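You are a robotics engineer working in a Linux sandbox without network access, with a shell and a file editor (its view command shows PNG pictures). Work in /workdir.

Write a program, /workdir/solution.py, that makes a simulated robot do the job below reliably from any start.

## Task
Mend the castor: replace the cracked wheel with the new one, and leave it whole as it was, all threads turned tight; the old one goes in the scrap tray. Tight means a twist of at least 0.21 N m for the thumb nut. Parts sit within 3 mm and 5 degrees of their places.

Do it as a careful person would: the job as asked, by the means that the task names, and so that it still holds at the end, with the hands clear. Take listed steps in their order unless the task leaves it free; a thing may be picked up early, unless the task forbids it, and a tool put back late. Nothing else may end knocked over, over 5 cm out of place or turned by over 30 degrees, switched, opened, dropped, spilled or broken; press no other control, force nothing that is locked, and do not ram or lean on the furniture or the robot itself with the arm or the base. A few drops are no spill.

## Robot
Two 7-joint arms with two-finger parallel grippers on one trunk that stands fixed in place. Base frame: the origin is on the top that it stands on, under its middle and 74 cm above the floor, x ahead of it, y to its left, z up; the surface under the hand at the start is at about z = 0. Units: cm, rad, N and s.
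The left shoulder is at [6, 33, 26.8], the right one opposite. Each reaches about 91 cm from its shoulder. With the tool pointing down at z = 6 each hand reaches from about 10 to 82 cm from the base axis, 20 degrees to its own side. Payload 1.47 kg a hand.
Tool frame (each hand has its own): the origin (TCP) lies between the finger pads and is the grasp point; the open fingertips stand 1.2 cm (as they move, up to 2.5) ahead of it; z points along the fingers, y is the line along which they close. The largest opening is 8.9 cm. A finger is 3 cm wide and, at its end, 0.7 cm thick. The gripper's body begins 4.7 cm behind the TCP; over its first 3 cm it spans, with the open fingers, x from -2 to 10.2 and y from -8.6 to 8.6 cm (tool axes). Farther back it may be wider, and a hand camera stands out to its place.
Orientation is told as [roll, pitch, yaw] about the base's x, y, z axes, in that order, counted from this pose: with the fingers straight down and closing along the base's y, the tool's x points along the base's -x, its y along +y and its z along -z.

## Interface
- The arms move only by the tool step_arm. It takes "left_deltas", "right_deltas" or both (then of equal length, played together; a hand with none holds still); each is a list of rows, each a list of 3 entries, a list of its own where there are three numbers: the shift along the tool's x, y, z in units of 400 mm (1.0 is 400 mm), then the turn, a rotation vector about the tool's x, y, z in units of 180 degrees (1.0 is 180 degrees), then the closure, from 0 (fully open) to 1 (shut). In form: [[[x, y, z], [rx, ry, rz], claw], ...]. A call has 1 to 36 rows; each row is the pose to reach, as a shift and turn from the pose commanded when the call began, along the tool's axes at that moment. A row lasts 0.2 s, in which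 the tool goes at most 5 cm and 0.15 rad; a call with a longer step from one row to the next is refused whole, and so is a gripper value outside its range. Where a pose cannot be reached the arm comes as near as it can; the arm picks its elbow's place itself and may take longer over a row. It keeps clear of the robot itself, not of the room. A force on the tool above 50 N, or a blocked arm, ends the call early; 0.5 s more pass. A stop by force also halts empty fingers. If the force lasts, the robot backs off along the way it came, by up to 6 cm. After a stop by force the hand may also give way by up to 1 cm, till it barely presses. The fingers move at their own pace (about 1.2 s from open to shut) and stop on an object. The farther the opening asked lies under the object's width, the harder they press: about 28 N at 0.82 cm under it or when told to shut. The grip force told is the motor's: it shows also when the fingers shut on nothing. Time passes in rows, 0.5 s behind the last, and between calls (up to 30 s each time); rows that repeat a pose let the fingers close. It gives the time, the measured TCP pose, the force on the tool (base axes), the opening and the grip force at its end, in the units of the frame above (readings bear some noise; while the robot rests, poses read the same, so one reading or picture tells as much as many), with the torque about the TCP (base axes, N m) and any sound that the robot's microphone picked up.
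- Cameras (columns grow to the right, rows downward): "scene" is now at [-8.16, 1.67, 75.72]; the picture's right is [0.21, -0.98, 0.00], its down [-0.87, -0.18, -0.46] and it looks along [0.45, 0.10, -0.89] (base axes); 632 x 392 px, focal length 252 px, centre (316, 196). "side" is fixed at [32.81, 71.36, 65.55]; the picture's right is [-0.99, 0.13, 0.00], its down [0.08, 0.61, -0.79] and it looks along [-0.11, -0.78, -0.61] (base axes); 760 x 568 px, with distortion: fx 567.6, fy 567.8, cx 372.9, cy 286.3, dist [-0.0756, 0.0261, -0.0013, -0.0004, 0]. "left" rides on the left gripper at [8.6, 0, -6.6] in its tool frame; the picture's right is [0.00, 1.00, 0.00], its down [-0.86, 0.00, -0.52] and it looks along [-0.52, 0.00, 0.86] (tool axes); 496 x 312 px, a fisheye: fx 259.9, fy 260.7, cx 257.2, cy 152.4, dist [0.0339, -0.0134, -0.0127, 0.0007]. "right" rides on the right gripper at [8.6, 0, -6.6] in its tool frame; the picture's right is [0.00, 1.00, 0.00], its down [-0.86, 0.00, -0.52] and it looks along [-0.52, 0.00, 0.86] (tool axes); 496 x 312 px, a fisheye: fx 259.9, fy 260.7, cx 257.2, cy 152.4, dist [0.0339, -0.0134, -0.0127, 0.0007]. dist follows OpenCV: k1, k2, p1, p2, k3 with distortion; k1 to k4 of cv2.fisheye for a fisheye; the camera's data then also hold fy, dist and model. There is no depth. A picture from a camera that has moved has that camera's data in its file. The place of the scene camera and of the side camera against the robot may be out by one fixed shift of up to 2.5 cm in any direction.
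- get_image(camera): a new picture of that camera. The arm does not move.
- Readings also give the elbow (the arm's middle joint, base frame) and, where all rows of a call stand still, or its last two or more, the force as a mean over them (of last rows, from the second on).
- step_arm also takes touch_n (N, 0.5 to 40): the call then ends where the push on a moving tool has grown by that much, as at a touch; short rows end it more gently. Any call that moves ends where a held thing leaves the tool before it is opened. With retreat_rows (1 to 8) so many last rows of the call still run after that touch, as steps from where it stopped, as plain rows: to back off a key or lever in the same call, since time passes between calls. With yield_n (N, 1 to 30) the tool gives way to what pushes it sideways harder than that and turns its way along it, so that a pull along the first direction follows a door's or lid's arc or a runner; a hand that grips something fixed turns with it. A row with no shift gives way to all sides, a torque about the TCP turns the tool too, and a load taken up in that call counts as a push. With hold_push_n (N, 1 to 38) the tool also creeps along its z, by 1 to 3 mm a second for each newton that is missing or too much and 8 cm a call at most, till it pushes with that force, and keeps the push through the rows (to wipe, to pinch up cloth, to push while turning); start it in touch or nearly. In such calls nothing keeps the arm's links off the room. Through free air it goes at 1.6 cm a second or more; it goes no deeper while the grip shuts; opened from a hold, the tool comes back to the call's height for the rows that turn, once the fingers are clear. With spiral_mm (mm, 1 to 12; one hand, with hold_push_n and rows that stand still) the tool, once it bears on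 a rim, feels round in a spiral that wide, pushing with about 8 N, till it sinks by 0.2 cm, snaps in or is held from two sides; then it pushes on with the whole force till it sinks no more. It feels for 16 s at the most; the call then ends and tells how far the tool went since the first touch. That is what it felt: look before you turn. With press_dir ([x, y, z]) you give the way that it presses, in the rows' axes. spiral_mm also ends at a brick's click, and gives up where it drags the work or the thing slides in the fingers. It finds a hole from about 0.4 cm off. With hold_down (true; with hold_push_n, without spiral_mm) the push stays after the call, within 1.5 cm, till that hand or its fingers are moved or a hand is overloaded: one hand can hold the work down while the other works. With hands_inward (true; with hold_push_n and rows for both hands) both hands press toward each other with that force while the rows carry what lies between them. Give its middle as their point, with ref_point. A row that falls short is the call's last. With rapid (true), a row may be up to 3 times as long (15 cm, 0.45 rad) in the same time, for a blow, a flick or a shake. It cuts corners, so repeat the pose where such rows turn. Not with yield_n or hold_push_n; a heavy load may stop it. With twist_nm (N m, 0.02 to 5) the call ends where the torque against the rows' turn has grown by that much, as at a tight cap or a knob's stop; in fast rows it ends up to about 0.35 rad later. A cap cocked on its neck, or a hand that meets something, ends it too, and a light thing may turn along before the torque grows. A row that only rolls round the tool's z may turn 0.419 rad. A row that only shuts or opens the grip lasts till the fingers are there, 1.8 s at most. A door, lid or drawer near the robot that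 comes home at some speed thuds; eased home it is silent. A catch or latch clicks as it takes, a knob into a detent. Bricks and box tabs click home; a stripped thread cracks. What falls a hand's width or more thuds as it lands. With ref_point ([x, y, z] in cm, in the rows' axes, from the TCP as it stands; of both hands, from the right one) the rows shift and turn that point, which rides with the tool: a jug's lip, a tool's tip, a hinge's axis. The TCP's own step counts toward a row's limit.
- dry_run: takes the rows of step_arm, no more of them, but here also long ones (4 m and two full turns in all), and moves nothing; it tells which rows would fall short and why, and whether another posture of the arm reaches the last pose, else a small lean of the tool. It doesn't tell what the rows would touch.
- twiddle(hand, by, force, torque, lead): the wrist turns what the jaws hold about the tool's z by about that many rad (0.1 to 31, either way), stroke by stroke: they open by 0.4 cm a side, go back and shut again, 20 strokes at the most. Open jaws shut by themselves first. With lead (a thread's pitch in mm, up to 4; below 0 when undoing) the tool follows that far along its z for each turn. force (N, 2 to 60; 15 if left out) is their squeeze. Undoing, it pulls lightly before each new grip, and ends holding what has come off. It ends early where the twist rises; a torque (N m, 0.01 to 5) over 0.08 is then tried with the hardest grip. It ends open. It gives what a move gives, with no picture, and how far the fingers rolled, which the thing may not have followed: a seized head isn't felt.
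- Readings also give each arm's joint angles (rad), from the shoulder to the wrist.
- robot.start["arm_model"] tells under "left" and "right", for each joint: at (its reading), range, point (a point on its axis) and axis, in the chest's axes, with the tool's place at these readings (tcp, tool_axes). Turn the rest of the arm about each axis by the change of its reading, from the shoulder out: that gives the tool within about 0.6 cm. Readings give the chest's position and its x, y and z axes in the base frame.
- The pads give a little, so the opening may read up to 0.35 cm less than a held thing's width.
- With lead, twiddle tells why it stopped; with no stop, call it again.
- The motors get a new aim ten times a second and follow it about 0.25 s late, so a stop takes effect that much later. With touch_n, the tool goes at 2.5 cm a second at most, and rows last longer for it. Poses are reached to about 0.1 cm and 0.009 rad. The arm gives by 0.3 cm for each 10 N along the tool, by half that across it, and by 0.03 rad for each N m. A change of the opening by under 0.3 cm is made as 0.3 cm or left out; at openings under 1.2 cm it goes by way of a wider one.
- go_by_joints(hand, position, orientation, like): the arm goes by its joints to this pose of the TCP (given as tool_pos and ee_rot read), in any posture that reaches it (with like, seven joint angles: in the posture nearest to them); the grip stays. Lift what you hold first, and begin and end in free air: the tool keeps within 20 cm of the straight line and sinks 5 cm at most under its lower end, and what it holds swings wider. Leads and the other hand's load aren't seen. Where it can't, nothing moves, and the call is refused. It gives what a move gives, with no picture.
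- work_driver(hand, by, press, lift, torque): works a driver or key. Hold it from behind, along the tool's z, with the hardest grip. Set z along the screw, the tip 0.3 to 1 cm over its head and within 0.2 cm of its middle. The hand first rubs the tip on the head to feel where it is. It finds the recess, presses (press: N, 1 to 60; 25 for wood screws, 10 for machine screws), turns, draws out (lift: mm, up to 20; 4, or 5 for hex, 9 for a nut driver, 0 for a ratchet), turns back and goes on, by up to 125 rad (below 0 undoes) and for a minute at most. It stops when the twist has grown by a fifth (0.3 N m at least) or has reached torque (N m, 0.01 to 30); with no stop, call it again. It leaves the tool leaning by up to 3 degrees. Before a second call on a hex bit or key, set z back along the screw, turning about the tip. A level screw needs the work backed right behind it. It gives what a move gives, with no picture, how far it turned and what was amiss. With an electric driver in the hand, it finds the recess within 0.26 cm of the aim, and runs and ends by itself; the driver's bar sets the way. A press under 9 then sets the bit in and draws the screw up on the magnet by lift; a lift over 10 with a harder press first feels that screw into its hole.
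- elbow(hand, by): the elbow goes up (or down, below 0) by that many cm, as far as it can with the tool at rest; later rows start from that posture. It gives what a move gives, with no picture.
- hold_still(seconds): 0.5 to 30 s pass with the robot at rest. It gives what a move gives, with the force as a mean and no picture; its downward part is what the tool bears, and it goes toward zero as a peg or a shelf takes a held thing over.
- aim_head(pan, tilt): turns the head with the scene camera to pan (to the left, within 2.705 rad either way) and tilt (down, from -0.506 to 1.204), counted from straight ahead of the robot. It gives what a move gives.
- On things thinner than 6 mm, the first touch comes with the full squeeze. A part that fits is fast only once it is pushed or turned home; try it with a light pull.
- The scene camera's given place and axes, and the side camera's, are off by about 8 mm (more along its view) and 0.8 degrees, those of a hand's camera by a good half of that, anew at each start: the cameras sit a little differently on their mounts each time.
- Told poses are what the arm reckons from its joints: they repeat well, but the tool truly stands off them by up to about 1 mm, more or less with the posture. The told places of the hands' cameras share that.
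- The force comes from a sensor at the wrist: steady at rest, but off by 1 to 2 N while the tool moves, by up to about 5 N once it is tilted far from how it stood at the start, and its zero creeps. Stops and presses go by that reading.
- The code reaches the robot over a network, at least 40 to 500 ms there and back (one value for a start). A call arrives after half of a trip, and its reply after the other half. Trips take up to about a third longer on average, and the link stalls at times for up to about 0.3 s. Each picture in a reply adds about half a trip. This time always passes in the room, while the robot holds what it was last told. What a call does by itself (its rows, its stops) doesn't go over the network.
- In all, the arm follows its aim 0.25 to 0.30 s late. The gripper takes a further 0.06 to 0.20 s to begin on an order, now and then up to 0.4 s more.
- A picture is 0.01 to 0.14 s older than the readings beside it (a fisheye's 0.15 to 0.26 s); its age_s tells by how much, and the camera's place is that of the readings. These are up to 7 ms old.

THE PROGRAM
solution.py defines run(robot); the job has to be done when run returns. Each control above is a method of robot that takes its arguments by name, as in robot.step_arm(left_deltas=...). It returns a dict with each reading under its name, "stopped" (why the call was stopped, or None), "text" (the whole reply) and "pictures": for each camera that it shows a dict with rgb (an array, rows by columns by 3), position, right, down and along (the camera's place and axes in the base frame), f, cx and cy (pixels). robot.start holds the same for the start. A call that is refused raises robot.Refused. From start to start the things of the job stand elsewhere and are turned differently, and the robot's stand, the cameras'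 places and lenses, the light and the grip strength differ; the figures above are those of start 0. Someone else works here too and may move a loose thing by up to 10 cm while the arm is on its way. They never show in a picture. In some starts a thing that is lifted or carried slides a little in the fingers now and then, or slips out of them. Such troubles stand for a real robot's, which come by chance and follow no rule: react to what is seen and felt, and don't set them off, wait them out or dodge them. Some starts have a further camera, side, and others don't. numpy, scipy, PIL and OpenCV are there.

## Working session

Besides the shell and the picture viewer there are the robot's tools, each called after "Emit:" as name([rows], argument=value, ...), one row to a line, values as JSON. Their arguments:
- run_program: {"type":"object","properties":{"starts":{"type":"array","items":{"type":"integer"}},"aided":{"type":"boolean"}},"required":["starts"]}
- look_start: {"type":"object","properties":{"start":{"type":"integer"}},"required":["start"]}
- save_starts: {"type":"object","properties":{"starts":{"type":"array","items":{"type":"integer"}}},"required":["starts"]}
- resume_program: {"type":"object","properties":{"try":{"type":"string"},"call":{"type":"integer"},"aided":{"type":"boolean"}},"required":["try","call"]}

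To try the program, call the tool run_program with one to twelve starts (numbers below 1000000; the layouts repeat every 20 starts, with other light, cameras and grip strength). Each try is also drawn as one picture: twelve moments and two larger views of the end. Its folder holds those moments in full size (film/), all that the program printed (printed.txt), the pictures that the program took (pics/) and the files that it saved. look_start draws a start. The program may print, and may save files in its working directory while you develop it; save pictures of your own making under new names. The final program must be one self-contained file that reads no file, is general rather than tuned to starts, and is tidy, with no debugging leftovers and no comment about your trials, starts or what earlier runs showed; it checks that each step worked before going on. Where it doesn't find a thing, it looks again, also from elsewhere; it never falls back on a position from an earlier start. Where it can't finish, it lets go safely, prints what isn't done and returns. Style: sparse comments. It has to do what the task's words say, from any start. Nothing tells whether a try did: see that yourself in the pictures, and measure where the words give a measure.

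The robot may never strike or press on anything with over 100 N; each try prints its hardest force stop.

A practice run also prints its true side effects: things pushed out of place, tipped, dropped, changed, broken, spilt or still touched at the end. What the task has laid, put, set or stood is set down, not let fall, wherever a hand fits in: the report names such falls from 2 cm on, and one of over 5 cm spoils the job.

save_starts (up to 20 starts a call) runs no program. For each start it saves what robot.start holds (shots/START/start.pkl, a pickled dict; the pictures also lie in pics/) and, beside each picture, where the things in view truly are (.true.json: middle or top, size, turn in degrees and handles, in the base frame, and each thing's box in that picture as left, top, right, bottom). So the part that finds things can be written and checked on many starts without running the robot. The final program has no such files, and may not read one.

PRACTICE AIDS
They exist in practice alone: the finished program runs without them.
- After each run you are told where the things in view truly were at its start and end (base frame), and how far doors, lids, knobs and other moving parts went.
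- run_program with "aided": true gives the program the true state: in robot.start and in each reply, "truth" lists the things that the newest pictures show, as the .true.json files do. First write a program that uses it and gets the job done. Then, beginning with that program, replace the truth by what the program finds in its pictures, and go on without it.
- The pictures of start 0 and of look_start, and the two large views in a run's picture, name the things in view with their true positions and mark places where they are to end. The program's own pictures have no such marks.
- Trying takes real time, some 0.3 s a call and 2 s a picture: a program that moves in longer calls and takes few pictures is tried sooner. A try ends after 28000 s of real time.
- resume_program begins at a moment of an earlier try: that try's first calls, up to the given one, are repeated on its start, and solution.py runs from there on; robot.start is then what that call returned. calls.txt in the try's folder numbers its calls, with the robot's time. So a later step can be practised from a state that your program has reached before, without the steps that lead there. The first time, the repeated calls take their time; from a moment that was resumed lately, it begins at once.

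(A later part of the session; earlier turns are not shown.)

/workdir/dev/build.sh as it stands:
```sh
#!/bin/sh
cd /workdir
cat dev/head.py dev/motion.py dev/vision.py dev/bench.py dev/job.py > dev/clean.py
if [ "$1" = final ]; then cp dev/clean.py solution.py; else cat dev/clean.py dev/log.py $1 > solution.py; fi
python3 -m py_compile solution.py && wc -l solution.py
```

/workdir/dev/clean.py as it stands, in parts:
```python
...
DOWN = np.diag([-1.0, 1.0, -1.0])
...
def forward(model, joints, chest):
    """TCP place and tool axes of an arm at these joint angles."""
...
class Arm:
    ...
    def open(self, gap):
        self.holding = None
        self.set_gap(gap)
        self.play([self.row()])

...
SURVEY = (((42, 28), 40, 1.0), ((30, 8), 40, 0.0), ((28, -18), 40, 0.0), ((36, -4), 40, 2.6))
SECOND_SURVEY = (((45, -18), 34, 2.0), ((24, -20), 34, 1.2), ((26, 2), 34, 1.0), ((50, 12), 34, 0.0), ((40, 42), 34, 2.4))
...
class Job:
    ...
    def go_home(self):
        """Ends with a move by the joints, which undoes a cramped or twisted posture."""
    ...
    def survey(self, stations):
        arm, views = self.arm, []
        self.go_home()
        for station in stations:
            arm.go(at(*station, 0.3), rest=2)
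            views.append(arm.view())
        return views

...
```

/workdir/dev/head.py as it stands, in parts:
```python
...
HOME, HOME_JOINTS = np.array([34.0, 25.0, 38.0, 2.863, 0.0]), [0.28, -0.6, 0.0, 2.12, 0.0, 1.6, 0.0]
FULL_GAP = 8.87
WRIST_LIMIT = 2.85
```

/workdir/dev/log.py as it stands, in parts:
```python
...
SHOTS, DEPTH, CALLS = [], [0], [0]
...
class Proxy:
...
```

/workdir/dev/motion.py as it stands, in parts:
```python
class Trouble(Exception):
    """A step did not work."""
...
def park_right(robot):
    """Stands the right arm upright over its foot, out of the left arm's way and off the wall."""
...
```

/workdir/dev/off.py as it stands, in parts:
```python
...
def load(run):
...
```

```bash
cd /workdir; head -8 runs/044_start124/log.txt | cut -c1-600; echo; grep -l "leant" runs/*/log.txt; echo; grep -n "def park_right" -A14 /tmp/final037.py; for d in runs/046_start*; do echo $d; cat $d/printed.txt; done
```

```text
# look_round
  [1] t=1 n=0 p=[37.78, 26.67, 39.68] r=[0.003, 0.0, -0.004] F=[0.3, 0.0, 0.0] Mz=0.01 gap=8.87 j7=-2.438 j3=-0.677 j5=-0.445 ez=51.19  
  [2] REFUSED go_by_joints it found no way there; nothing moved
! look_round Refused('it found no way there; nothing moved')
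# clear_away
## let_go 8.87
  [3] t=2 n=1 p=[37.78, 26.67, 39.68] r=[0.002, 0.0, -0.002] F=[0.0, 0.1, -0.1] Mz=0.0 gap=8.87 j7=-2.438 j3=-0.677 j5=-0.445 ez=51.19  
  [4] t=4 n=2 p=[37.77, 26.69, 44.71] r=[0.002, -0.002, -0.004] F=[0.0, 0.1, 0.2] Mz=0.01 gap=8.87 j7=-2.473 j3=-0.661 j5=-0.407 ez=52.49  

runs/016_start5/log.txt
runs/020_start2/log.txt
runs/020_start5/log.txt

290:def park_right(robot):
291-    """Stands the right arm upright over its foot, out of the left arm's way and off the wall."""
292-    axes = Rotation.from_euler('xyz', robot.start['right_ee_rot']).as_matrix() @ DOWN
293-    robot.step_arm(right_deltas=[[(axes.T @ UP * k / 10).tolist(), [0.0, 0.0, 0.0], 0.0] for k in (1, 2, 3)])
294-    joints = [0.15, -0.25, 0.0, 0.55, 0.0, 1.3, -2.9]
295-    pos, rot = forward(robot.start['arm_model']['right'], joints, np.array(robot.start['chest position']))
296-    reply = robot.go_by_joints(hand='right', position=pos.tolist(), like=joints,
297-                               orientation=Rotation.from_matrix(rot @ DOWN).as_euler('xyz').tolist())
298-    if reply['stopped']:
299-        raise Trouble(reply['stopped'])
300-    return reply
301-
302-
303-# Tones are log(red/green), log(blue/green) and log(green), less those of the table.
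304-def ramp(value, low, high):
runs/046_start124
[46. -2. 33.] 5 [ 0.18 -0.24 -0.01  0.52 -0.02  1.31 -2.9 ] [ 0.27 -0.61  0.    2.15  0.    1.6  -0.  ] False
runs/046_start147
[39. -2. 41.] 6 [ 0.18 -0.22 -0.01  0.48 -0.02  1.34 -2.9 ] [ 0.29 -0.61 -0.01  2.14 -0.    1.61  0.  ] False
runs/046_start151
[ 38. -27.  32.] 5 [ 0.18 -0.26  0.    0.56 -0.03  1.29 -2.89] [ 0.26 -0.61  0.02  2.15  0.01  1.61 -0.01] False
runs/046_start152
[ 42. -25.  37.] 5 [ 0.18 -0.22 -0.01  0.5  -0.02  1.33 -2.9 ] [ 0.25 -0.61  0.02  2.15  0.01  1.6  -0.02] False
runs/046_start204
[46. -8. 39.] 5 [ 0.17 -0.25 -0.    0.56 -0.02  1.3  -2.9 ] [ 0.27 -0.61  0.01  2.15  0.    1.6  -0.01] False
runs/046_start3004
[32. -5. 38.] 6 [ 0.18 -0.25 -0.01  0.55 -0.01  1.3  -2.89] [ 0.26 -0.61  0.01  2.15  0.    1.6  -0.  ] False
runs/046_start3007
[51. -2. 31.] 6 [ 0.16 -0.24  0.    0.54 -0.02  1.31 -2.89] [ 0.27 -0.61  0.01  2.15  0.    1.6  -0.  ] False
runs/046_start3012
[ 36. -16.  42.] 6 [ 0.19 -0.22 -0.01  0.49 -0.03  1.33 -2.89] [ 0.26 -0.61  0.01  2.15  0.01  1.6  -0.01] False
runs/046_start3018
[ 33. -22.  42.] 6 [ 0.17 -0.23 -0.    0.51 -0.02  1.32 -2.89] [ 0.26 -0.61  0.01  2.15  0.    1.6  -0.  ] False
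runs/046_start3019
[39.  4. 33.] 6 [ 0.18 -0.24 -0.    0.53 -0.03  1.31 -2.89] [ 0.25 -0.61  0.02  2.15  0.01  1.6  -0.01] False
runs/046_start3024
[32. -4. 39.] 6 [ 0.17 -0.25 -0.01  0.56 -0.01  1.3  -2.9 ] [ 0.26 -0.61  0.01  2.14  0.01  1.61 -0.01] False
runs/046_start3039
[32.  4. 39.] 6 [ 0.17 -0.22 -0.    0.49 -0.01  1.33 -2.9 ] [ 0.26 -0.61  0.01  2.15  0.01  1.6  -0.01] False
```

View /workdir/shots/239/pics/000_side.png

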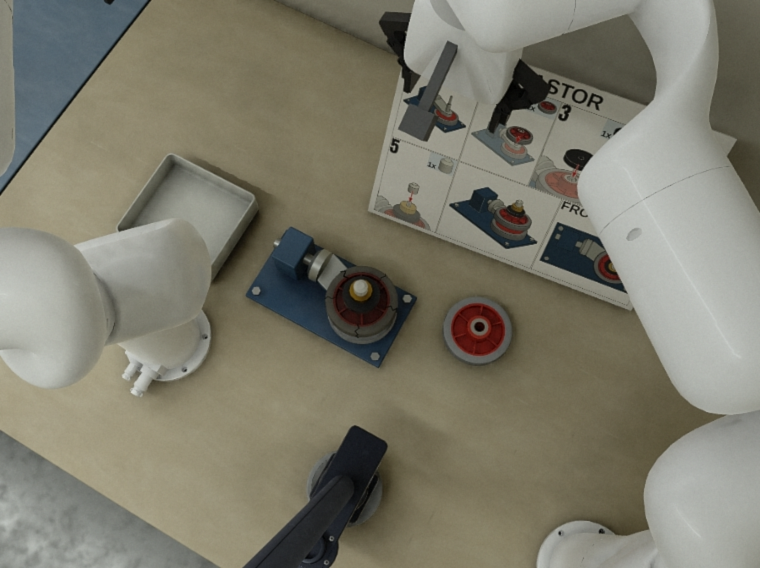

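View /workdir/shots/239/pics/000_scene.png

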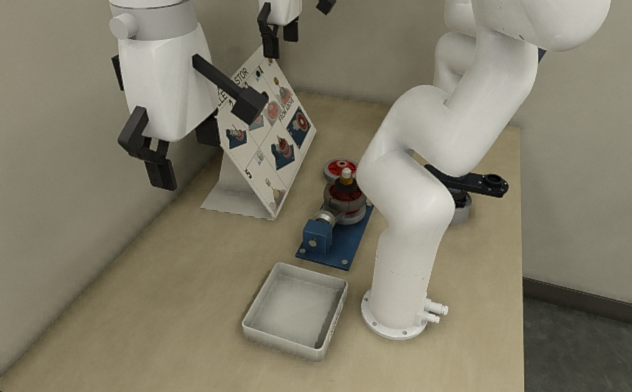

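```bash
cd /workdir; cat > /tmp/park.py <<'EOF'
import pickle, glob, sys, numpy as np
sys.path.insert(0,'/workdir/dev')
from clean import forward, DOWN
from scipy.spatial.transform import Rotation
np.set_printoptions(precision=1, suppress=True, linewidth=200)
def chain(model, joints, chest):
    turn, shift, pts = np.eye(3), np.zeros(3), []
    for point, axis, zero, angle in zip(model['point'], model['axis'], model['at'], joints):
        point=np.array(point)
        pts.append(turn @ point + shift + chest)
        step = Rotation.from_rotvec(np.array(axis) / np.linalg.norm(axis) * (angle - zero)).as_matrix()
        shift = shift + turn @ (point - step @ point); turn = turn @ step
    pts.append(turn @ model['tcp'] + shift + chest)
    return np.array(pts)
PARK=np.array([0.15, -0.25, 0.0, 0.55, 0.0, 1.3, -2.9])
if __name__=='__main__':
  for f in sorted(glob.glob('shots/*/start.pkl'), key=lambda f:(int(f.split('/')[1])%20,int(f.split('/')[1]))):
    s = pickle.load(open(f,'rb')); n=int(f.split('/')[1])
    m=s['arm_model']['right']; c=np.array(s['chest position']); j=np.array(s['right_joint angles'])
    path=np.array([chain(m,j+(PARK-j)*t,c) for t in np.linspace(0,1,21)])
    tool=path[:,-1]; line=tool[-1]-tool[0]; d=tool-tool[0]; dev=np.linalg.norm(d-np.outer(np.clip(d@line/(line@line),0,1),line),axis=1).max()
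    print(n, np.round(j,2).tolist(), 'tool',tool[0],'elbow',s['right_elbow'],'maxx %.1f dev %.1f miny %.1f'%(tool[:,0].max(),dev,path[:,3,1].min()))
  print(path[-1]); print(m['range']); print(forward(m,PARK,c))
EOF
python3 /tmp/park.py
```

```text
0 [1.07, -0.6, -0.42, 2.18, -0.23, 1.52, -2.41] tool [ 34.5 -18.3  34.7] elbow [1.9, -45.11, 53.69] maxx 44.3 dev 11.6 miny -45.1
140 [1.09, -0.66, -0.44, 2.21, -0.26, 1.54, -2.4] tool [ 33.8 -19.8  34.7] elbow [1.4, -46.69, 52.79] maxx 43.5 dev 11.1 miny -46.6
1 [1.09, -0.57, -0.43, 2.13, -0.23, 1.54, -2.41] tool [ 34.9 -17.8  35.9] elbow [2.4, -44.59, 54.0] maxx 44.3 dev 11.4 miny -44.6
141 [1.11, -0.66, -0.44, 2.09, -0.26, 1.66, -2.4] tool [ 33.5 -20.5  38.6] elbow [1.79, -46.57, 52.9] maxx 42.0 dev 9.7 miny -46.6
2 [1.1, -0.54, -0.44, 2.12, -0.22, 1.52, -2.4] tool [ 35.4 -16.9  35.6] elbow [2.98, -43.92, 54.29] maxx 44.9 dev 11.7 miny -43.9
142 [1.0, -0.4, -0.34, 1.88, -0.13, 1.65, -2.46] tool [ 36.4 -14.7  41.3] elbow [3.72, -39.81, 55.68] maxx 44.4 dev 10.8 miny -39.8
3 [1.11, -0.57, -0.43, 2.03, -0.23, 1.64, -2.41] tool [ 34.5 -18.4  39.2] elbow [2.69, -44.61, 53.99] maxx 43.0 dev 10.2 miny -44.6
143 [1.06, -0.58, -0.43, 2.23, -0.23, 1.45, -2.41] tool [ 34.9 -17.7  32.7] elbow [1.99, -44.71, 53.92] maxx 45.4 dev 12.4 miny -44.7
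4 [0.48, 0.08, 0.17, 1.63, -0.01, 1.43, -2.49] tool [46.2 -3.1 34. ] elbow [12.1, -28.82, 55.61] maxx 53.0 dev 13.9 miny -33.3
64 [0.52, 0.03, 0.08, 1.67, -0.0, 1.44, -2.53] tool [46.  -5.3 34.6] elbow [10.99, -29.59, 55.9] maxx 52.6 dev 13.6 miny -33.3
84 [0.44, 0.11, 0.23, 1.65, -0.03, 1.38, -2.46] tool [46.3 -1.6 31.8] elbow [13.0, -28.31, 55.4] maxx 53.7 dev 14.8 miny -33.3
124 [0.44, 0.1, 0.23, 1.64, -0.02, 1.4, -2.47] tool [46.3 -1.9 32.6] elbow [12.8, -28.41, 55.4] maxx 53.5 dev 14.5 miny -33.3
144 [0.76, -0.29, 0.06, 1.85, 0.02, 1.58, -2.32] tool [31.7 -4.5 39.9] elbow [3.3, -35.11, 56.39] maxx 43.5 dev 12.9 miny -35.1
164 [0.68, -0.2, 0.0, 1.9, 0.0, 1.44, -2.46] tool [38.7 -6.7 35.3] elbow [5.5, -33.41, 56.6] maxx 48.1 dev 13.7 miny -33.6
184 [0.69, -0.22, -0.02, 1.94, -0.0, 1.42, -2.47] tool [38.5 -7.4 34.2] elbow [5.09, -33.82, 56.49] maxx 48.3 dev 14.0 miny -33.8
204 [0.5, -0.01, 0.07, 1.59, 0.0, 1.56, -2.57] tool [45.6 -7.7 38.7] elbow [10.31, -30.29, 56.09] maxx 51.1 dev 12.1 miny -33.3
5 [1.08, -0.44, -0.39, 1.96, -0.16, 1.59, -2.43] tool [ 36.2 -14.6  38.8] elbow [4.0, -41.0, 55.39] maxx 44.9 dev 11.4 miny -41.0
145 [1.16, -0.61, -0.45, 2.0, -0.25, 1.7, -2.39] tool [ 33.9 -19.5  40.7] elbow [2.89, -45.7, 53.49] maxx 41.9 dev 9.4 miny -45.7
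6 [0.84, -0.28, -0.18, 2.06, -0.05, 1.36, -2.46] tool [38.1 -9.3 32.2] elbow [4.7, -35.9, 56.4] maxx 48.7 dev 14.5 miny -35.9
146 [0.83, -0.24, -0.15, 1.87, -0.04, 1.52, -2.46] tool [38.2 -8.8 37.6] elbow [5.18, -35.08, 56.51] maxx 47.2 dev 12.8 miny -35.1
7 [0.69, -0.02, 0.09, 1.6, 0.0, 1.56, -2.37] tool [39.2 -0.5 39. ] elbow [9.2, -29.78, 56.21] maxx 48.0 dev 13.2 miny -33.3
147 [0.67, -0.04, 0.08, 1.57, 0.0, 1.62, -2.39] tool [39.  -1.8 40.9] elbow [8.9, -30.21, 56.3] maxx 47.4 dev 12.5 miny -33.3
8 [1.11, -0.67, -0.43, 2.11, -0.26, 1.66, -2.4] tool [ 33.2 -20.9  38.4] elbow [1.49, -47.0, 52.69] maxx 41.8 dev 9.7 miny -47.0
148 [1.08, -0.66, -0.43, 2.2, -0.26, 1.56, -2.41] tool [ 33.6 -20.   35.4] elbow [1.2, -46.59, 52.8] maxx 43.2 dev 10.8 miny -46.6
9 [1.12, -0.57, -0.43, 2.0, -0.22, 1.67, -2.41] tool [ 34.5 -18.5  40.2] elbow [2.79, -44.49, 54.1] maxx 42.7 dev 10.0 miny -44.5
149 [1.09, -0.65, -0.44, 2.18, -0.26, 1.56, -2.4] tool [ 33.9 -19.5  35.5] elbow [1.6, -46.29, 53.11] maxx 43.4 dev 10.9 miny -46.3
10 [0.74, -0.22, -0.06, 1.88, -0.01, 1.48, -2.47] tool [38.3 -7.8 36.6] elbow [5.2, -34.19, 56.51] maxx 47.6 dev 13.2 miny -34.2
150 [0.73, -0.25, 0.1, 1.77, 0.03, 1.62, -2.32] tool [31.8 -3.6 41.2] elbow [3.9, -34.12, 56.5] maxx 43.3 dev 12.6 miny -34.1
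11 [1.29, -0.77, -0.7, 2.11, -0.46, 1.66, -2.43] tool [ 38.  -26.6  36. ] elbow [4.5, -50.69, 50.7] maxx 43.5 dev 9.1 miny -50.7
151 [1.26, -0.81, -0.71, 2.23, -0.5, 1.58, -2.43] tool [ 37.6 -27.   32.2] elbow [3.61, -51.7, 49.9] maxx 44.4 dev 10.4 miny -51.6
12 [1.13, -0.53, -0.43, 1.93, -0.22, 1.7, -2.41] tool [ 34.9 -17.9  41.8] elbow [3.49, -43.6, 54.51] maxx 42.6 dev 9.7 miny -43.6
152 [1.58, -0.75, -0.88, 1.96, -0.56, 1.7, -2.37] tool [ 42.3 -25.1  36.5] elbow [10.2, -50.6, 50.4] maxx 45.8 dev 9.2 miny -50.6
13 [1.11, -0.62, -0.43, 2.06, -0.25, 1.66, -2.41] tool [ 33.9 -19.8  39.2] elbow [2.2, -45.79, 53.41] maxx 42.3 dev 9.8 miny -45.8
14 [0.82, -0.26, -0.15, 1.9, -0.04, 1.5, -2.47] tool [38.1 -9.3 37.3] elbow [4.78, -35.41, 56.4] maxx 47.1 dev 12.8 miny -35.4
15 [1.11, -0.56, -0.43, 2.03, -0.22, 1.63, -2.41] tool [ 34.7 -18.   39.1] elbow [2.89, -44.31, 54.12] maxx 43.2 dev 10.4 miny -44.3
16 [1.0, -0.45, -0.36, 2.17, -0.16, 1.4, -2.44] tool [ 36.4 -14.5  32.2] elbow [3.0, -41.1, 55.31] maxx 47.1 dev 13.6 miny -41.1
17 [0.98, -0.36, -0.31, 1.93, -0.11, 1.56, -2.45] tool [ 37.1 -12.5  38.5] elbow [4.21, -38.61, 55.99] maxx 45.9 dev 12.0 miny -38.6
18 [1.26, -0.81, -0.71, 2.22, -0.49, 1.59, -2.43] tool [ 37.5 -27.   32.6] elbow [3.62, -51.6, 49.9] maxx 44.2 dev 10.3 miny -51.6
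19 [0.88, -0.05, 0.08, 1.57, 0.0, 1.62, -2.18] tool [31.7  4.3 40.9] elbow [8.11, -29.79, 56.3] maxx 44.7 dev 14.0 miny -33.3
239 [1.04, 0.16, -0.18, 1.4, 0.03, 1.58, -2.27] tool [38.4  7.2 38.4] elbow [11.79, -24.89, 54.91] maxx 49.1 dev 14.6 miny -33.4
[[  6.  -33.   26.8]
 [  6.  -33.   26.8]
 [ -1.2 -34.1  55.2]
 [  3.8 -33.3  56.5]
 [  6.5 -32.9  91.5]
 [  6.5 -32.9  91.5]
 [ 16.3 -31.5  98.8]
 [ 31.1 -29.2  98.4]]
[[-3.05433, 3.05433], [-2.02458, 2.05949], [-3.05433, 3.05433], [-0.05236, 3.15905], [-3.05433, 3.05433], [-1.65806, 3.10669], [-3.05433, 3.05433]]
(array([ 31.1, -29.2,  98.4]), array([[-0.1, -0.1,  1. ],
       [ 0.2,  1. ,  0.1],
       [-1. ,  0.2, -0. ]]))
```

```bash
cd /workdir; grep -l "hardest press" runs/*/log.txt; ls runs/*/log.txt | wc -l; for f in $(grep -l "leant" runs/*/log.txt); do grep -m1 -o "the [a-z ]* leant[^|]*" $f; done
cat > /tmp/park2.py <<'EOF'
import sys; sys.path.insert(0,'/tmp')
from park import *
for M in ([0.3,-0.25,0,1.0,0,2.39,-2.7],[0.4,-0.25,0,1.1,0,2.3,-2.7],[0.5,-0.3,0,1.15,0,2.3,-2.6]):
  M=np.array(M); print('M',M.tolist()); worst=[]
  for f in sorted(glob.glob('shots/*/start.pkl'), key=lambda f:(int(f.split('/')[1])%20,int(f.split('/')[1]))):
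    s = pickle.load(open(f,'rb')); n=int(f.split('/')[1])
    m=s['arm_model']['right']; c=np.array(s['chest position']); j=np.array(s['right_joint angles'])
    a=np.array([chain(m,j+(M-j)*t,c) for t in np.linspace(0,1,21)])
    b=np.array([chain(m,M+(PARK-M)*t,c) for t in np.linspace(0,1,21)])
    worst.append((n,a[:,-1,0].max()-a[0,-1,0],a[:,-1,0].max(),a[:,-1,2].min()-a[0,-1,2],a[:,3,1].min()-min(a[0,3,1],-33.3),a[:,-1,1].min()))
  w=np.array(worst); print(' gain x max',w[:,1].max(),'maxx',w[:,2].max(),'dip',w[:,3].min(),'elbow beyond',w[:,4].min(),'tool miny',w[:,5].min())
  print(' M tool',a[-1,-1],'second leg maxx',b[:,-1,0].max(), 'elbow', a[-1,3])
  print(w[np.isin(w[:,0]%20,(4,19,7))])
EOF
python3 /tmp/park2.py
```

```text
runs/016_start5/log.txt
runs/020_start5/log.txt
226
the left wrist leant on something, up to 55 N 
the left forearm leant on something, up to 63 N 
the left forearm leant on something, up to 48 N 
M [0.3, -0.25, 0.0, 1.0, 0.0, 2.39, -2.7]
 gain x max 3.6187325890077062 maxx 46.36619569610153 dip 0.0 elbow beyond -0.3526002259717558 tool miny -31.24833877817109
 M tool [ 28.1 -26.2  62.2] second leg maxx 36.35113145681494 elbow [  3.9 -33.7  56.5]
[[  4.    0.   46.2   0.   -0.3 -26.1]
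 [ 64.    0.   46.    0.   -0.3 -26.2]
 [ 84.    0.1  46.3   0.   -0.3 -26.1]
 [124.    0.   46.4   0.   -0.4 -26.2]
 [144.    2.2  33.9   0.    0.  -26.2]
 [164.    0.6  39.3   0.   -0.3 -26.2]
 [184.    0.7  39.2   0.   -0.  -26.2]
 [204.    0.   45.6   0.   -0.3 -26.1]
 [  7.    0.5  39.7   0.   -0.4 -26.2]
 [147.    0.3  39.3   0.   -0.3 -26.2]
 [ 19.    3.6  35.3   0.   -0.3 -26.2]
 [239.    1.7  40.2   0.   -0.4 -26.2]]
M [0.4, -0.25, 0.0, 1.1, 0.0, 2.3, -2.7]
 gain x max 3.108671133980671 maxx 46.31998058889109 dip 0.0 elbow beyond -0.5556186195620185 tool miny -29.643880776051574
 M tool [ 29.8 -23.   60.2] second leg maxx 37.3947888664593 elbow [  4.  -33.9  56.5]
[[  4.    0.   46.2   0.   -0.5 -22.9]
 [ 64.    0.   46.    0.   -0.5 -22.9]
 [ 84.    0.   46.3   0.   -0.5 -22.9]
 [124.    0.   46.3   0.   -0.6 -22.9]
 [144.    1.9  33.6   0.    0.  -22.9]
 [164.    0.3  39.    0.   -0.4 -22.9]
 [184.    0.4  38.9   0.   -0.1 -22.9]
 [204.    0.   45.6   0.   -0.5 -22.9]
 [  7.    0.2  39.4   0.   -0.6 -22.9]
 [147.    0.1  39.1   0.   -0.5 -22.9]
 [ 19.    3.1  34.8   0.   -0.6 -22.9]
 [239.    1.2  39.6   0.   -0.6 -23. ]]
M [0.5, -0.3, 0.0, 1.15, 0.0, 2.3, -2.6]
 gain x max 1.6101128058334382 maxx 46.31998058889109 dip 0.0 elbow beyond -1.460269909231478 tool miny -28.864218887741984
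 M tool [ 27.4 -21.3  60. ] second leg maxx 36.429125022139665 elbow [  2.8 -34.8  56.4]
[[  4.    0.   46.2   0.   -1.4 -21.3]
 [ 64.    0.   46.    0.   -1.4 -21.3]
 [ 84.    0.   46.3   0.   -1.4 -21.3]
 [124.    0.   46.3   0.   -1.5 -21.3]
 [144.    0.7  32.4   0.    0.  -21.3]
 [164.    0.   38.7   0.   -1.4 -21.3]
 [184.    0.   38.5   0.   -0.9 -21.3]
 [204.    0.   45.6   0.   -1.4 -21.3]
 [  7.    0.   39.2   0.   -1.5 -21.3]
 [147.    0.   39.    0.   -1.5 -21.3]
 [ 19.    1.6  33.3   0.   -1.5 -21.3]
 [239.    0.3  38.7   0.   -1.5 -21.3]]
```

```bash
cd /workdir; cp -r dev /tmp/dev049; python3 - <<'EOF'
s=open('dev/motion.py').read()
i=s.index('def park_right')
s=s[:i]+'''def park_right(robot):
    """Stands the right arm upright over its foot. Going by the joints, hand down at first, keeps it off the walls."""
    reply = robot.start
    model, chest, start = reply['arm_model']['right'], np.array(reply['chest position']), reply['right_joint angles']
    for joints in (np.mean([start, DRAWN_UP], 0).tolist(), DRAWN_UP, UPRIGHT):
        pos, rot = forward(model, joints, chest)
        with suppress(robot.Refused):
            reply = robot.go_by_joints(hand='right', position=pos.tolist(), like=joints,
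                                       orientation=Rotation.from_matrix(rot @ DOWN).as_euler('xyz').tolist())
        if reply['stopped']:
            raise Trouble(reply['stopped'])
    if reply['right_tool_pos'][2] < 55:
        raise Trouble('the right arm cannot be stood aside')
    return reply
'''
open('dev/motion.py','w').write(s)
h=open('dev/head.py').read()
h=h.replace("FULL_GAP = 8.87\n","DRAWN_UP, UPRIGHT = [0.3, -0.25, 0.0, 1.0, 0.0, 2.39, -2.7], [0.15, -0.25, 0.0, 0.55, 0.0, 1.3, -2.9]\nFULL_GAP = 8.87\n")
open('dev/head.py','w').write(h)
EOF
cat > dev/ex26.py <<'EOF'


def run(robot):
    """Only the first moves of both arms and both surveys."""
    robot = Proxy(robot); job = Job(robot)
    job.arm.last = park_right(robot)
    print(np.round(robot.start['right_tool_pos']), CALLS[0], np.round(job.arm.last['right_joint angles'], 2))
    try:
        job.survey(SURVEY); job.survey(SECOND_SURVEY); job.go_home()
    except Trouble as t: print('stopped', t)
    log = open('log.txt').read()
    print('refused', 'REFUSED' in log, 'leant', 'leant' in log, 'hardest' in log)
EOF
dev/build.sh dev/ex26.py
```

```text
1473 solution.py
```

Emit:
run_program(starts=[239,124,19,3039,3007,152,151,144,232,230,225,234])

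```text
start 239: the program ran to its end; ended at 56 s after 31 calls; force stops 0; side effects: none; picture: runs/052_start239/film.png
truly, at the start (base frame, cm): new wheel middle [28.4, -5.8, 1.8], turned -103.0 degrees; thread guard middle [22.9, 10.1, 9.6], turned -90.0 degrees; thumb nut middle [22.9, 10.1, 10.9], turned -90.0 degrees; axle cap middle [22.9, 10.1, 12.8], turned -90.0 degrees; cracked wheel middle [22.9, 10.1, 7.2], turned -90.0 degrees; castor scrap top [22.9, 40.1, 0.4], turned -90.0 degrees; leaflet middle [49.4, -2.5, 13.3], turned -84.0 degrees; scrap tray middle [22.9, 40.1, 2.0], turned -90.0 degrees
truly, at the end (base frame, cm): new wheel middle [28.4, -5.8, 1.8], turned -103.0 degrees; thread guard middle [22.9, 10.1, 9.6], turned -90.0 degrees; thumb nut middle [22.9, 10.1, 10.9], turned -90.0 degrees; axle cap middle [22.9, 10.1, 12.8], turned -90.0 degrees; cracked wheel middle [22.9, 10.1, 7.2], turned -90.0 degrees; castor scrap top [22.9, 40.1, 0.4], turned -90.0 degrees; scrap tray middle [22.9, 40.1, 2.0], turned -90.0 degrees; leaflet middle [49.4, -2.5, 13.3], turned -84.0 degrees
[38.  7. 38.] 3 [ 0.18 -0.26  0.    0.57 -0.03  1.29 -2.89]
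refused False leant False False

start 124: the program ran to its end; ended at 58 s after 30 calls; force stops 0; side effects: none; picture: runs/052_start124/film.png
truly, at the start (base frame, cm): new wheel middle [32.2, -22.6, 1.8], turned -144.0 degrees; thread guard middle [32.9, 10.1, 9.6], turned -90.0 degrees; thumb nut middle [32.9, 10.1, 10.9], turned -90.0 degrees; axle cap middle [32.9, 10.1, 12.8], turned -90.0 degrees; cracked wheel middle [32.9, 10.1, 7.2], turned -90.0 degrees; castor scrap top [32.9, 40.1, 0.4], turned -90.0 degrees; leaflet middle [59.3, -2.4, 13.3], turned -82.0 degrees; scrap tray middle [32.9, 40.1, 2.0], turned -90.0 degrees
truly, at the end (base frame, cm): new wheel middle [32.2, -22.6, 1.8], turned -144.0 degrees; thread guard middle [32.9, 10.1, 9.6], turned -90.0 degrees; thumb nut middle [32.9, 10.1, 10.9], turned -90.0 degrees; axle cap middle [32.9, 10.1, 12.8], turned -90.0 degrees; cracked wheel middle [32.9, 10.1, 7.2], turned -90.0 degrees; castor scrap top [32.9, 40.1, 0.4], turned -90.0 degrees; scrap tray middle [32.9, 40.1, 2.0], turned -90.0 degrees
[46. -2. 33.] 3 [ 0.27 -0.22 -0.02  0.5  -0.1   1.33 -2.88]
refused False leant False False

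start 19: the program ran to its end; ended at 59 s after 31 calls; force stops 0; side effects: none; picture: runs/052_start19/film.png
truly, at the start (base frame, cm): new wheel middle [28.4, -5.8, 1.8], turned -103.0 degrees; thread guard middle [22.9, 10.1, 9.6], turned -90.0 degrees; thumb nut middle [22.9, 10.1, 10.9], turned -90.0 degrees; axle cap middle [22.9, 10.1, 12.8], turned -90.0 degrees; cracked wheel middle [22.9, 10.1, 7.2], turned -90.0 degrees; castor scrap top [22.9, 40.1, 0.4], turned -90.0 degrees; scrap tray middle [22.9, 40.1, 2.0], turned -90.0 degrees; leaflet middle [49.4, -2.5, 13.3], turned -84.0 degrees
truly, at the end (base frame, cm): new wheel middle [28.4, -5.8, 1.8], turned -103.0 degrees; thread guard middle [22.9, 10.1, 9.6], turned -90.0 degrees; thumb nut middle [22.9, 10.1, 10.9], turned -90.0 degrees; axle cap middle [22.9, 10.1, 12.8], turned -90.0 degrees; cracked wheel middle [22.9, 10.1, 7.2], turned -90.0 degrees; castor scrap top [22.9, 40.1, 0.4], turned -90.0 degrees; scrap tray middle [22.9, 40.1, 2.0], turned -90.0 degrees; leaflet middle [49.4, -2.5, 13.3], turned -84.0 degrees
[32.  4. 41.] 3 [ 0.22 -0.24 -0.    0.54 -0.06  1.31 -2.88]
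refused False leant False False

start 3039: the program ran to its end; ended at 67 s after 31 calls; force stops 0; side effects: none; picture: runs/052_start3039/film.png
truly, at the start (base frame, cm): new wheel middle [28.4, -5.8, 1.8], turned -103.0 degrees; thread guard middle [22.9, 10.1, 9.6], turned -90.0 degrees; thumb nut middle [22.9, 10.1, 10.9], turned -90.0 degrees; axle cap middle [22.9, 10.1, 12.8], turned -90.0 degrees; cracked wheel middle [22.9, 10.1, 7.2], turned -90.0 degrees; castor scrap top [22.9, 40.1, 0.4], turned -90.0 degrees; leaflet middle [49.4, -2.5, 13.3], turned -84.0 degrees; scrap tray middle [22.9, 40.1, 2.0], turned -90.0 degrees
truly, at the end (base frame, cm): new wheel middle [28.4, -5.8, 1.8], turned -103.0 degrees; thread guard middle [22.9, 10.1, 9.6], turned -90.0 degrees; thumb nut middle [22.9, 10.1, 10.9], turned -90.0 degrees; axle cap middle [22.9, 10.1, 12.8], turned -90.0 degrees; cracked wheel middle [22.9, 10.1, 7.2], turned -90.0 degrees; castor scrap top [22.9, 40.1, 0.4], turned -90.0 degrees; scrap tray middle [22.9, 40.1, 2.0], turned -90.0 degrees; leaflet middle [49.4, -2.5, 13.3], turned -84.0 degrees
[32.  4. 39.] 3 [ 0.22 -0.26 -0.01  0.58 -0.06  1.29 -2.89]
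refused False leant False False

start 3007: the program ran to its end; ended at 57 s after 31 calls; force stops 0; side effects: none; picture: runs/052_start3007/film.png
truly, at the start (base frame, cm): new wheel middle [16.1, -6.6, 1.8], turned 82.0 degrees; thread guard middle [27.9, 5.1, 9.6], turned -90.0 degrees; thumb nut middle [27.9, 5.1, 10.9], turned -90.0 degrees; axle cap middle [27.9, 5.1, 12.8], turned -90.0 degrees; cracked wheel middle [27.9, 5.1, 7.2], turned -90.0 degrees; castor scrap top [27.9, 35.1, 0.4], turned -90.0 degrees; leaflet middle [51.1, -5.3, 13.3], turned -90.0 degrees; scrap tray middle [27.9, 35.1, 2.0], turned -90.0 degrees
truly, at the end (base frame, cm): new wheel middle [16.1, -6.6, 1.8], turned 82.0 degrees; thread guard middle [27.9, 5.1, 9.6], turned -90.0 degrees; thumb nut middle [27.9, 5.1, 10.9], turned -90.0 degrees; axle cap middle [27.9, 5.1, 12.8], turned -90.0 degrees; cracked wheel middle [27.9, 5.1, 7.2], turned -90.0 degrees; castor scrap top [27.9, 35.1, 0.4], turned -90.0 degrees; scrap tray middle [27.9, 35.1, 2.0], turned -90.0 degrees
[51. -2. 31.] 3 [ 0.2  -0.26 -0.01  0.58 -0.04  1.28 -2.89]
refused False leant False False

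start 152: the program ran to its end; ended at 57 s after 30 calls; force stops 0; side effects: none; picture: runs/052_start152/film.png
truly, at the start (base frame, cm): new wheel middle [28.1, -27.6, 1.8], turned 8.0 degrees; thread guard middle [22.9, -4.9, 9.6], turned -90.0 degrees; thumb nut middle [22.9, -4.9, 10.9], turned -90.0 degrees; axle cap middle [22.9, -4.9, 12.8], turned -90.0 degrees; cracked wheel middle [22.9, -4.9, 7.2], turned -90.0 degrees; castor scrap top [22.9, 25.1, 0.4], turned -90.0 degrees; leaflet middle [52.2, -21.2, 13.3], turned -94.0 degrees; scrap tray middle [22.9, 25.1, 2.0], turned -90.0 degrees
truly, at the end (base frame, cm): new wheel middle [28.1, -27.6, 1.8], turned 8.0 degrees; thread guard middle [22.9, -4.9, 9.6], turned -90.0 degrees; thumb nut middle [22.9, -4.9, 10.9], turned -90.0 degrees; axle cap middle [22.9, -4.9, 12.8], turned -90.0 degrees; cracked wheel middle [22.9, -4.9, 7.2], turned -90.0 degrees; castor scrap top [22.9, 25.1, 0.4], turned -90.0 degrees; scrap tray middle [22.9, 25.1, 2.0], turned -90.0 degrees
[ 42. -25.  37.] 3 [ 0.22 -0.25 -0.01  0.56 -0.06  1.3  -2.89]
refused False leant False False

start 151: the program ran to its end; ended at 54 s after 30 calls; force stops 0; side effects: none; picture: runs/052_start151/film.png
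truly, at the start (base frame, cm): new wheel middle [21.4, -26.7, 1.8], turned 51.0 degrees; thread guard middle [27.9, -9.9, 9.6], turned -90.0 degrees; thumb nut middle [27.9, -9.9, 10.9], turned -90.0 degrees; axle cap middle [27.9, -9.9, 12.8], turned -90.0 degrees; cracked wheel middle [27.9, -9.9, 7.2], turned -90.0 degrees; castor scrap top [27.9, 20.1, 0.4], turned -90.0 degrees; leaflet middle [55.5, -27.0, 13.3], turned -91.0 degrees
truly, at the end (base frame, cm): new wheel middle [21.4, -26.7, 1.8], turned 51.0 degrees; thread guard middle [27.9, -9.9, 9.6], turned -90.0 degrees; thumb nut middle [27.9, -9.9, 10.9], turned -90.0 degrees; axle cap middle [27.9, -9.9, 12.8], turned -90.0 degrees; cracked wheel middle [27.9, -9.9, 7.2], turned -90.0 degrees; castor scrap top [27.9, 20.1, 0.4], turned -90.0 degrees; scrap tray middle [27.9, 20.1, 2.0], turned -90.0 degrees
[ 38. -27.  32.] 3 [ 0.21 -0.27 -0.01  0.58 -0.04  1.29 -2.89]
refused False leant False False

start 144: the program ran to its end; ended at 57 s after 30 calls; force stops 0; side effects: none; picture: runs/052_start144/film.png
truly, at the start (base frame, cm): new wheel middle [32.3, -22.6, 1.8], turned -144.0 degrees; thread guard middle [32.9, 10.1, 9.6], turned -90.0 degrees; thumb nut middle [32.9, 10.1, 10.9], turned -90.0 degrees; axle cap middle [32.9, 10.1, 12.8], turned -90.0 degrees; cracked wheel middle [32.9, 10.1, 7.2], turned -90.0 degrees; castor scrap top [32.9, 40.1, 0.4], turned -90.0 degrees; scrap tray middle [32.9, 40.1, 2.0], turned -90.0 degrees; leaflet middle [59.3, -2.3, 13.3], turned -82.0 degrees
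truly, at the end (base frame, cm): new wheel middle [32.3, -22.6, 1.8], turned -144.0 degrees; thread guard middle [32.9, 10.1, 9.6], turned -90.0 degrees; thumb nut middle [32.9, 10.1, 10.9], turned -90.0 degrees; axle cap middle [32.9, 10.1, 12.8], turned -90.0 degrees; cracked wheel middle [32.9, 10.1, 7.2], turned -90.0 degrees; castor scrap top [32.9, 40.1, 0.4], turned -90.0 degrees; scrap tray middle [32.9, 40.1, 2.0], turned -90.0 degrees
[32. -4. 40.] 3 [ 0.23 -0.23 -0.01  0.51 -0.06  1.32 -2.88]
refused False leant False False

start 232: the program ran to its end; ended at 61 s after 30 calls; force stops 0; side effects: none; picture: runs/052_start232/film.png
truly, at the start (base frame, cm): new wheel middle [28.1, -27.6, 1.8], turned 8.0 degrees; thread guard middle [22.9, -4.9, 9.6], turned -90.0 degrees; thumb nut middle [22.9, -4.9, 10.9], turned -90.0 degrees; axle cap middle [22.9, -4.9, 12.8], turned -90.0 degrees; cracked wheel middle [22.9, -4.9, 7.2], turned -90.0 degrees; castor scrap top [22.9, 25.1, 0.4], turned -90.0 degrees; leaflet middle [52.2, -21.2, 13.3], turned -94.0 degrees; scrap tray middle [22.9, 25.1, 2.0], turned -90.0 degrees
truly, at the end (base frame, cm): new wheel middle [28.1, -27.6, 1.8], turned 8.0 degrees; thread guard middle [22.9, -4.9, 9.6], turned -90.0 degrees; thumb nut middle [22.9, -4.9, 10.9], turned -90.0 degrees; axle cap middle [22.9, -4.9, 12.8], turned -90.0 degrees; cracked wheel middle [22.9, -4.9, 7.2], turned -90.0 degrees; castor scrap top [22.9, 25.1, 0.4], turned -90.0 degrees; scrap tray middle [22.9, 25.1, 2.0], turned -90.0 degrees
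[ 33. -21.  41.] 3 [ 0.18 -0.22 -0.01  0.5  -0.02  1.33 -2.9 ]
refused False leant False False

start 230: the program ran to its end; ended at 64 s after 30 calls; force stops 0; side effects: none; picture: runs/052_start230/film.png
truly, at the start (base frame, cm): new wheel middle [32.4, -10.3, 1.8], turned 144.0 degrees; thread guard middle [27.9, 5.1, 9.6], turned -90.0 degrees; thumb nut middle [27.9, 5.1, 10.9], turned -90.0 degrees; axle cap middle [27.9, 5.1, 12.8], turned -90.0 degrees; cracked wheel middle [27.9, 5.1, 7.2], turned -90.0 degrees; castor scrap top [27.9, 35.1, 0.4], turned -90.0 degrees; leaflet middle [53.2, -7.7, 13.3], turned -86.0 degrees; scrap tray middle [27.9, 35.1, 2.0], turned -90.0 degrees
truly, at the end (base frame, cm): new wheel middle [32.4, -10.3, 1.8], turned 144.0 degrees; thread guard middle [27.9, 5.1, 9.6], turned -90.0 degrees; thumb nut middle [27.9, 5.1, 10.9], turned -90.0 degrees; axle cap middle [27.9, 5.1, 12.8], turned -90.0 degrees; cracked wheel middle [27.9, 5.1, 7.2], turned -90.0 degrees; castor scrap top [27.9, 35.1, 0.4], turned -90.0 degrees; scrap tray middle [27.9, 35.1, 2.0], turned -90.0 degrees
[46. -5. 36.] 3 [ 0.28 -0.24 -0.02  0.54 -0.11  1.31 -2.87]
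refused False leant False False

start 225: the program ran to its end; ended at 56 s after 30 calls; force stops 0; side effects: none; picture: runs/052_start225/film.png
truly, at the start (base frame, cm): new wheel middle [12.0, -14.4, 1.8], turned 117.0 degrees; thread guard middle [27.9, -4.9, 9.6], turned -90.0 degrees; thumb nut middle [27.9, -4.9, 10.9], turned -90.0 degrees; axle cap middle [27.9, -4.9, 12.8], turned -90.0 degrees; cracked wheel middle [27.9, -4.9, 7.2], turned -90.0 degrees; castor scrap top [27.9, 25.1, 0.4], turned -90.0 degrees; leaflet middle [50.2, -22.9, 13.3], turned -92.0 degrees; scrap tray middle [27.9, 25.1, 2.0], turned -90.0 degrees
truly, at the end (base frame, cm): new wheel middle [12.0, -14.4, 1.8], turned 117.0 degrees; thread guard middle [27.9, -4.9, 9.6], turned -90.0 degrees; thumb nut middle [27.9, -4.9, 10.9], turned -90.0 degrees; axle cap middle [27.9, -4.9, 12.8], turned -90.0 degrees; cracked wheel middle [27.9, -4.9, 7.2], turned -90.0 degrees; castor scrap top [27.9, 25.1, 0.4], turned -90.0 degrees; scrap tray middle [27.9, 25.1, 2.0], turned -90.0 degrees
[ 40. -23.  33.] 3 [ 0.18 -0.24  0.    0.54 -0.03  1.3  -2.89]
refused False leant False False

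start 234: the program ran to its end; ended at 61 s after 31 calls; force stops 0; side effects: none; picture: runs/052_start234/film.png
truly, at the start (base frame, cm): new wheel middle [13.1, -17.5, 1.8], turned 173.0 degrees; thread guard middle [32.9, 5.1, 9.6], turned -90.0 degrees; thumb nut middle [32.9, 5.1, 10.9], turned -90.0 degrees; axle cap middle [32.9, 5.1, 12.8], turned -90.0 degrees; cracked wheel middle [32.9, 5.1, 7.2], turned -90.0 degrees; castor scrap top [32.9, 35.1, 0.4], turned -90.0 degrees; scrap tray middle [32.9, 35.1, 2.0], turned -90.0 degrees; leaflet middle [53.8, -0.2, 13.3], turned -91.0 degrees
truly, at the end (base frame, cm): new wheel middle [13.1, -17.5, 1.8], turned 173.0 degrees; thread guard middle [32.9, 5.1, 9.6], turned -90.0 degrees; thumb nut middle [32.9, 5.1, 10.9], turned -90.0 degrees; axle cap middle [32.9, 5.1, 12.8], turned -90.0 degrees; cracked wheel middle [32.9, 5.1, 7.2], turned -90.0 degrees; castor scrap top [32.9, 35.1, 0.4], turned -90.0 degrees; scrap tray middle [32.9, 35.1, 2.0], turned -90.0 degrees; leaflet middle [53.8, -0.2, 13.3], turned -91.0 degrees
[ 38. -10.  39.] 3 [ 0.2  -0.26 -0.01  0.57 -0.05  1.29 -2.88]
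refused False leant False False
```

```bash
cd /workdir; dev/build.sh
```

```text
1461 solution.py
```

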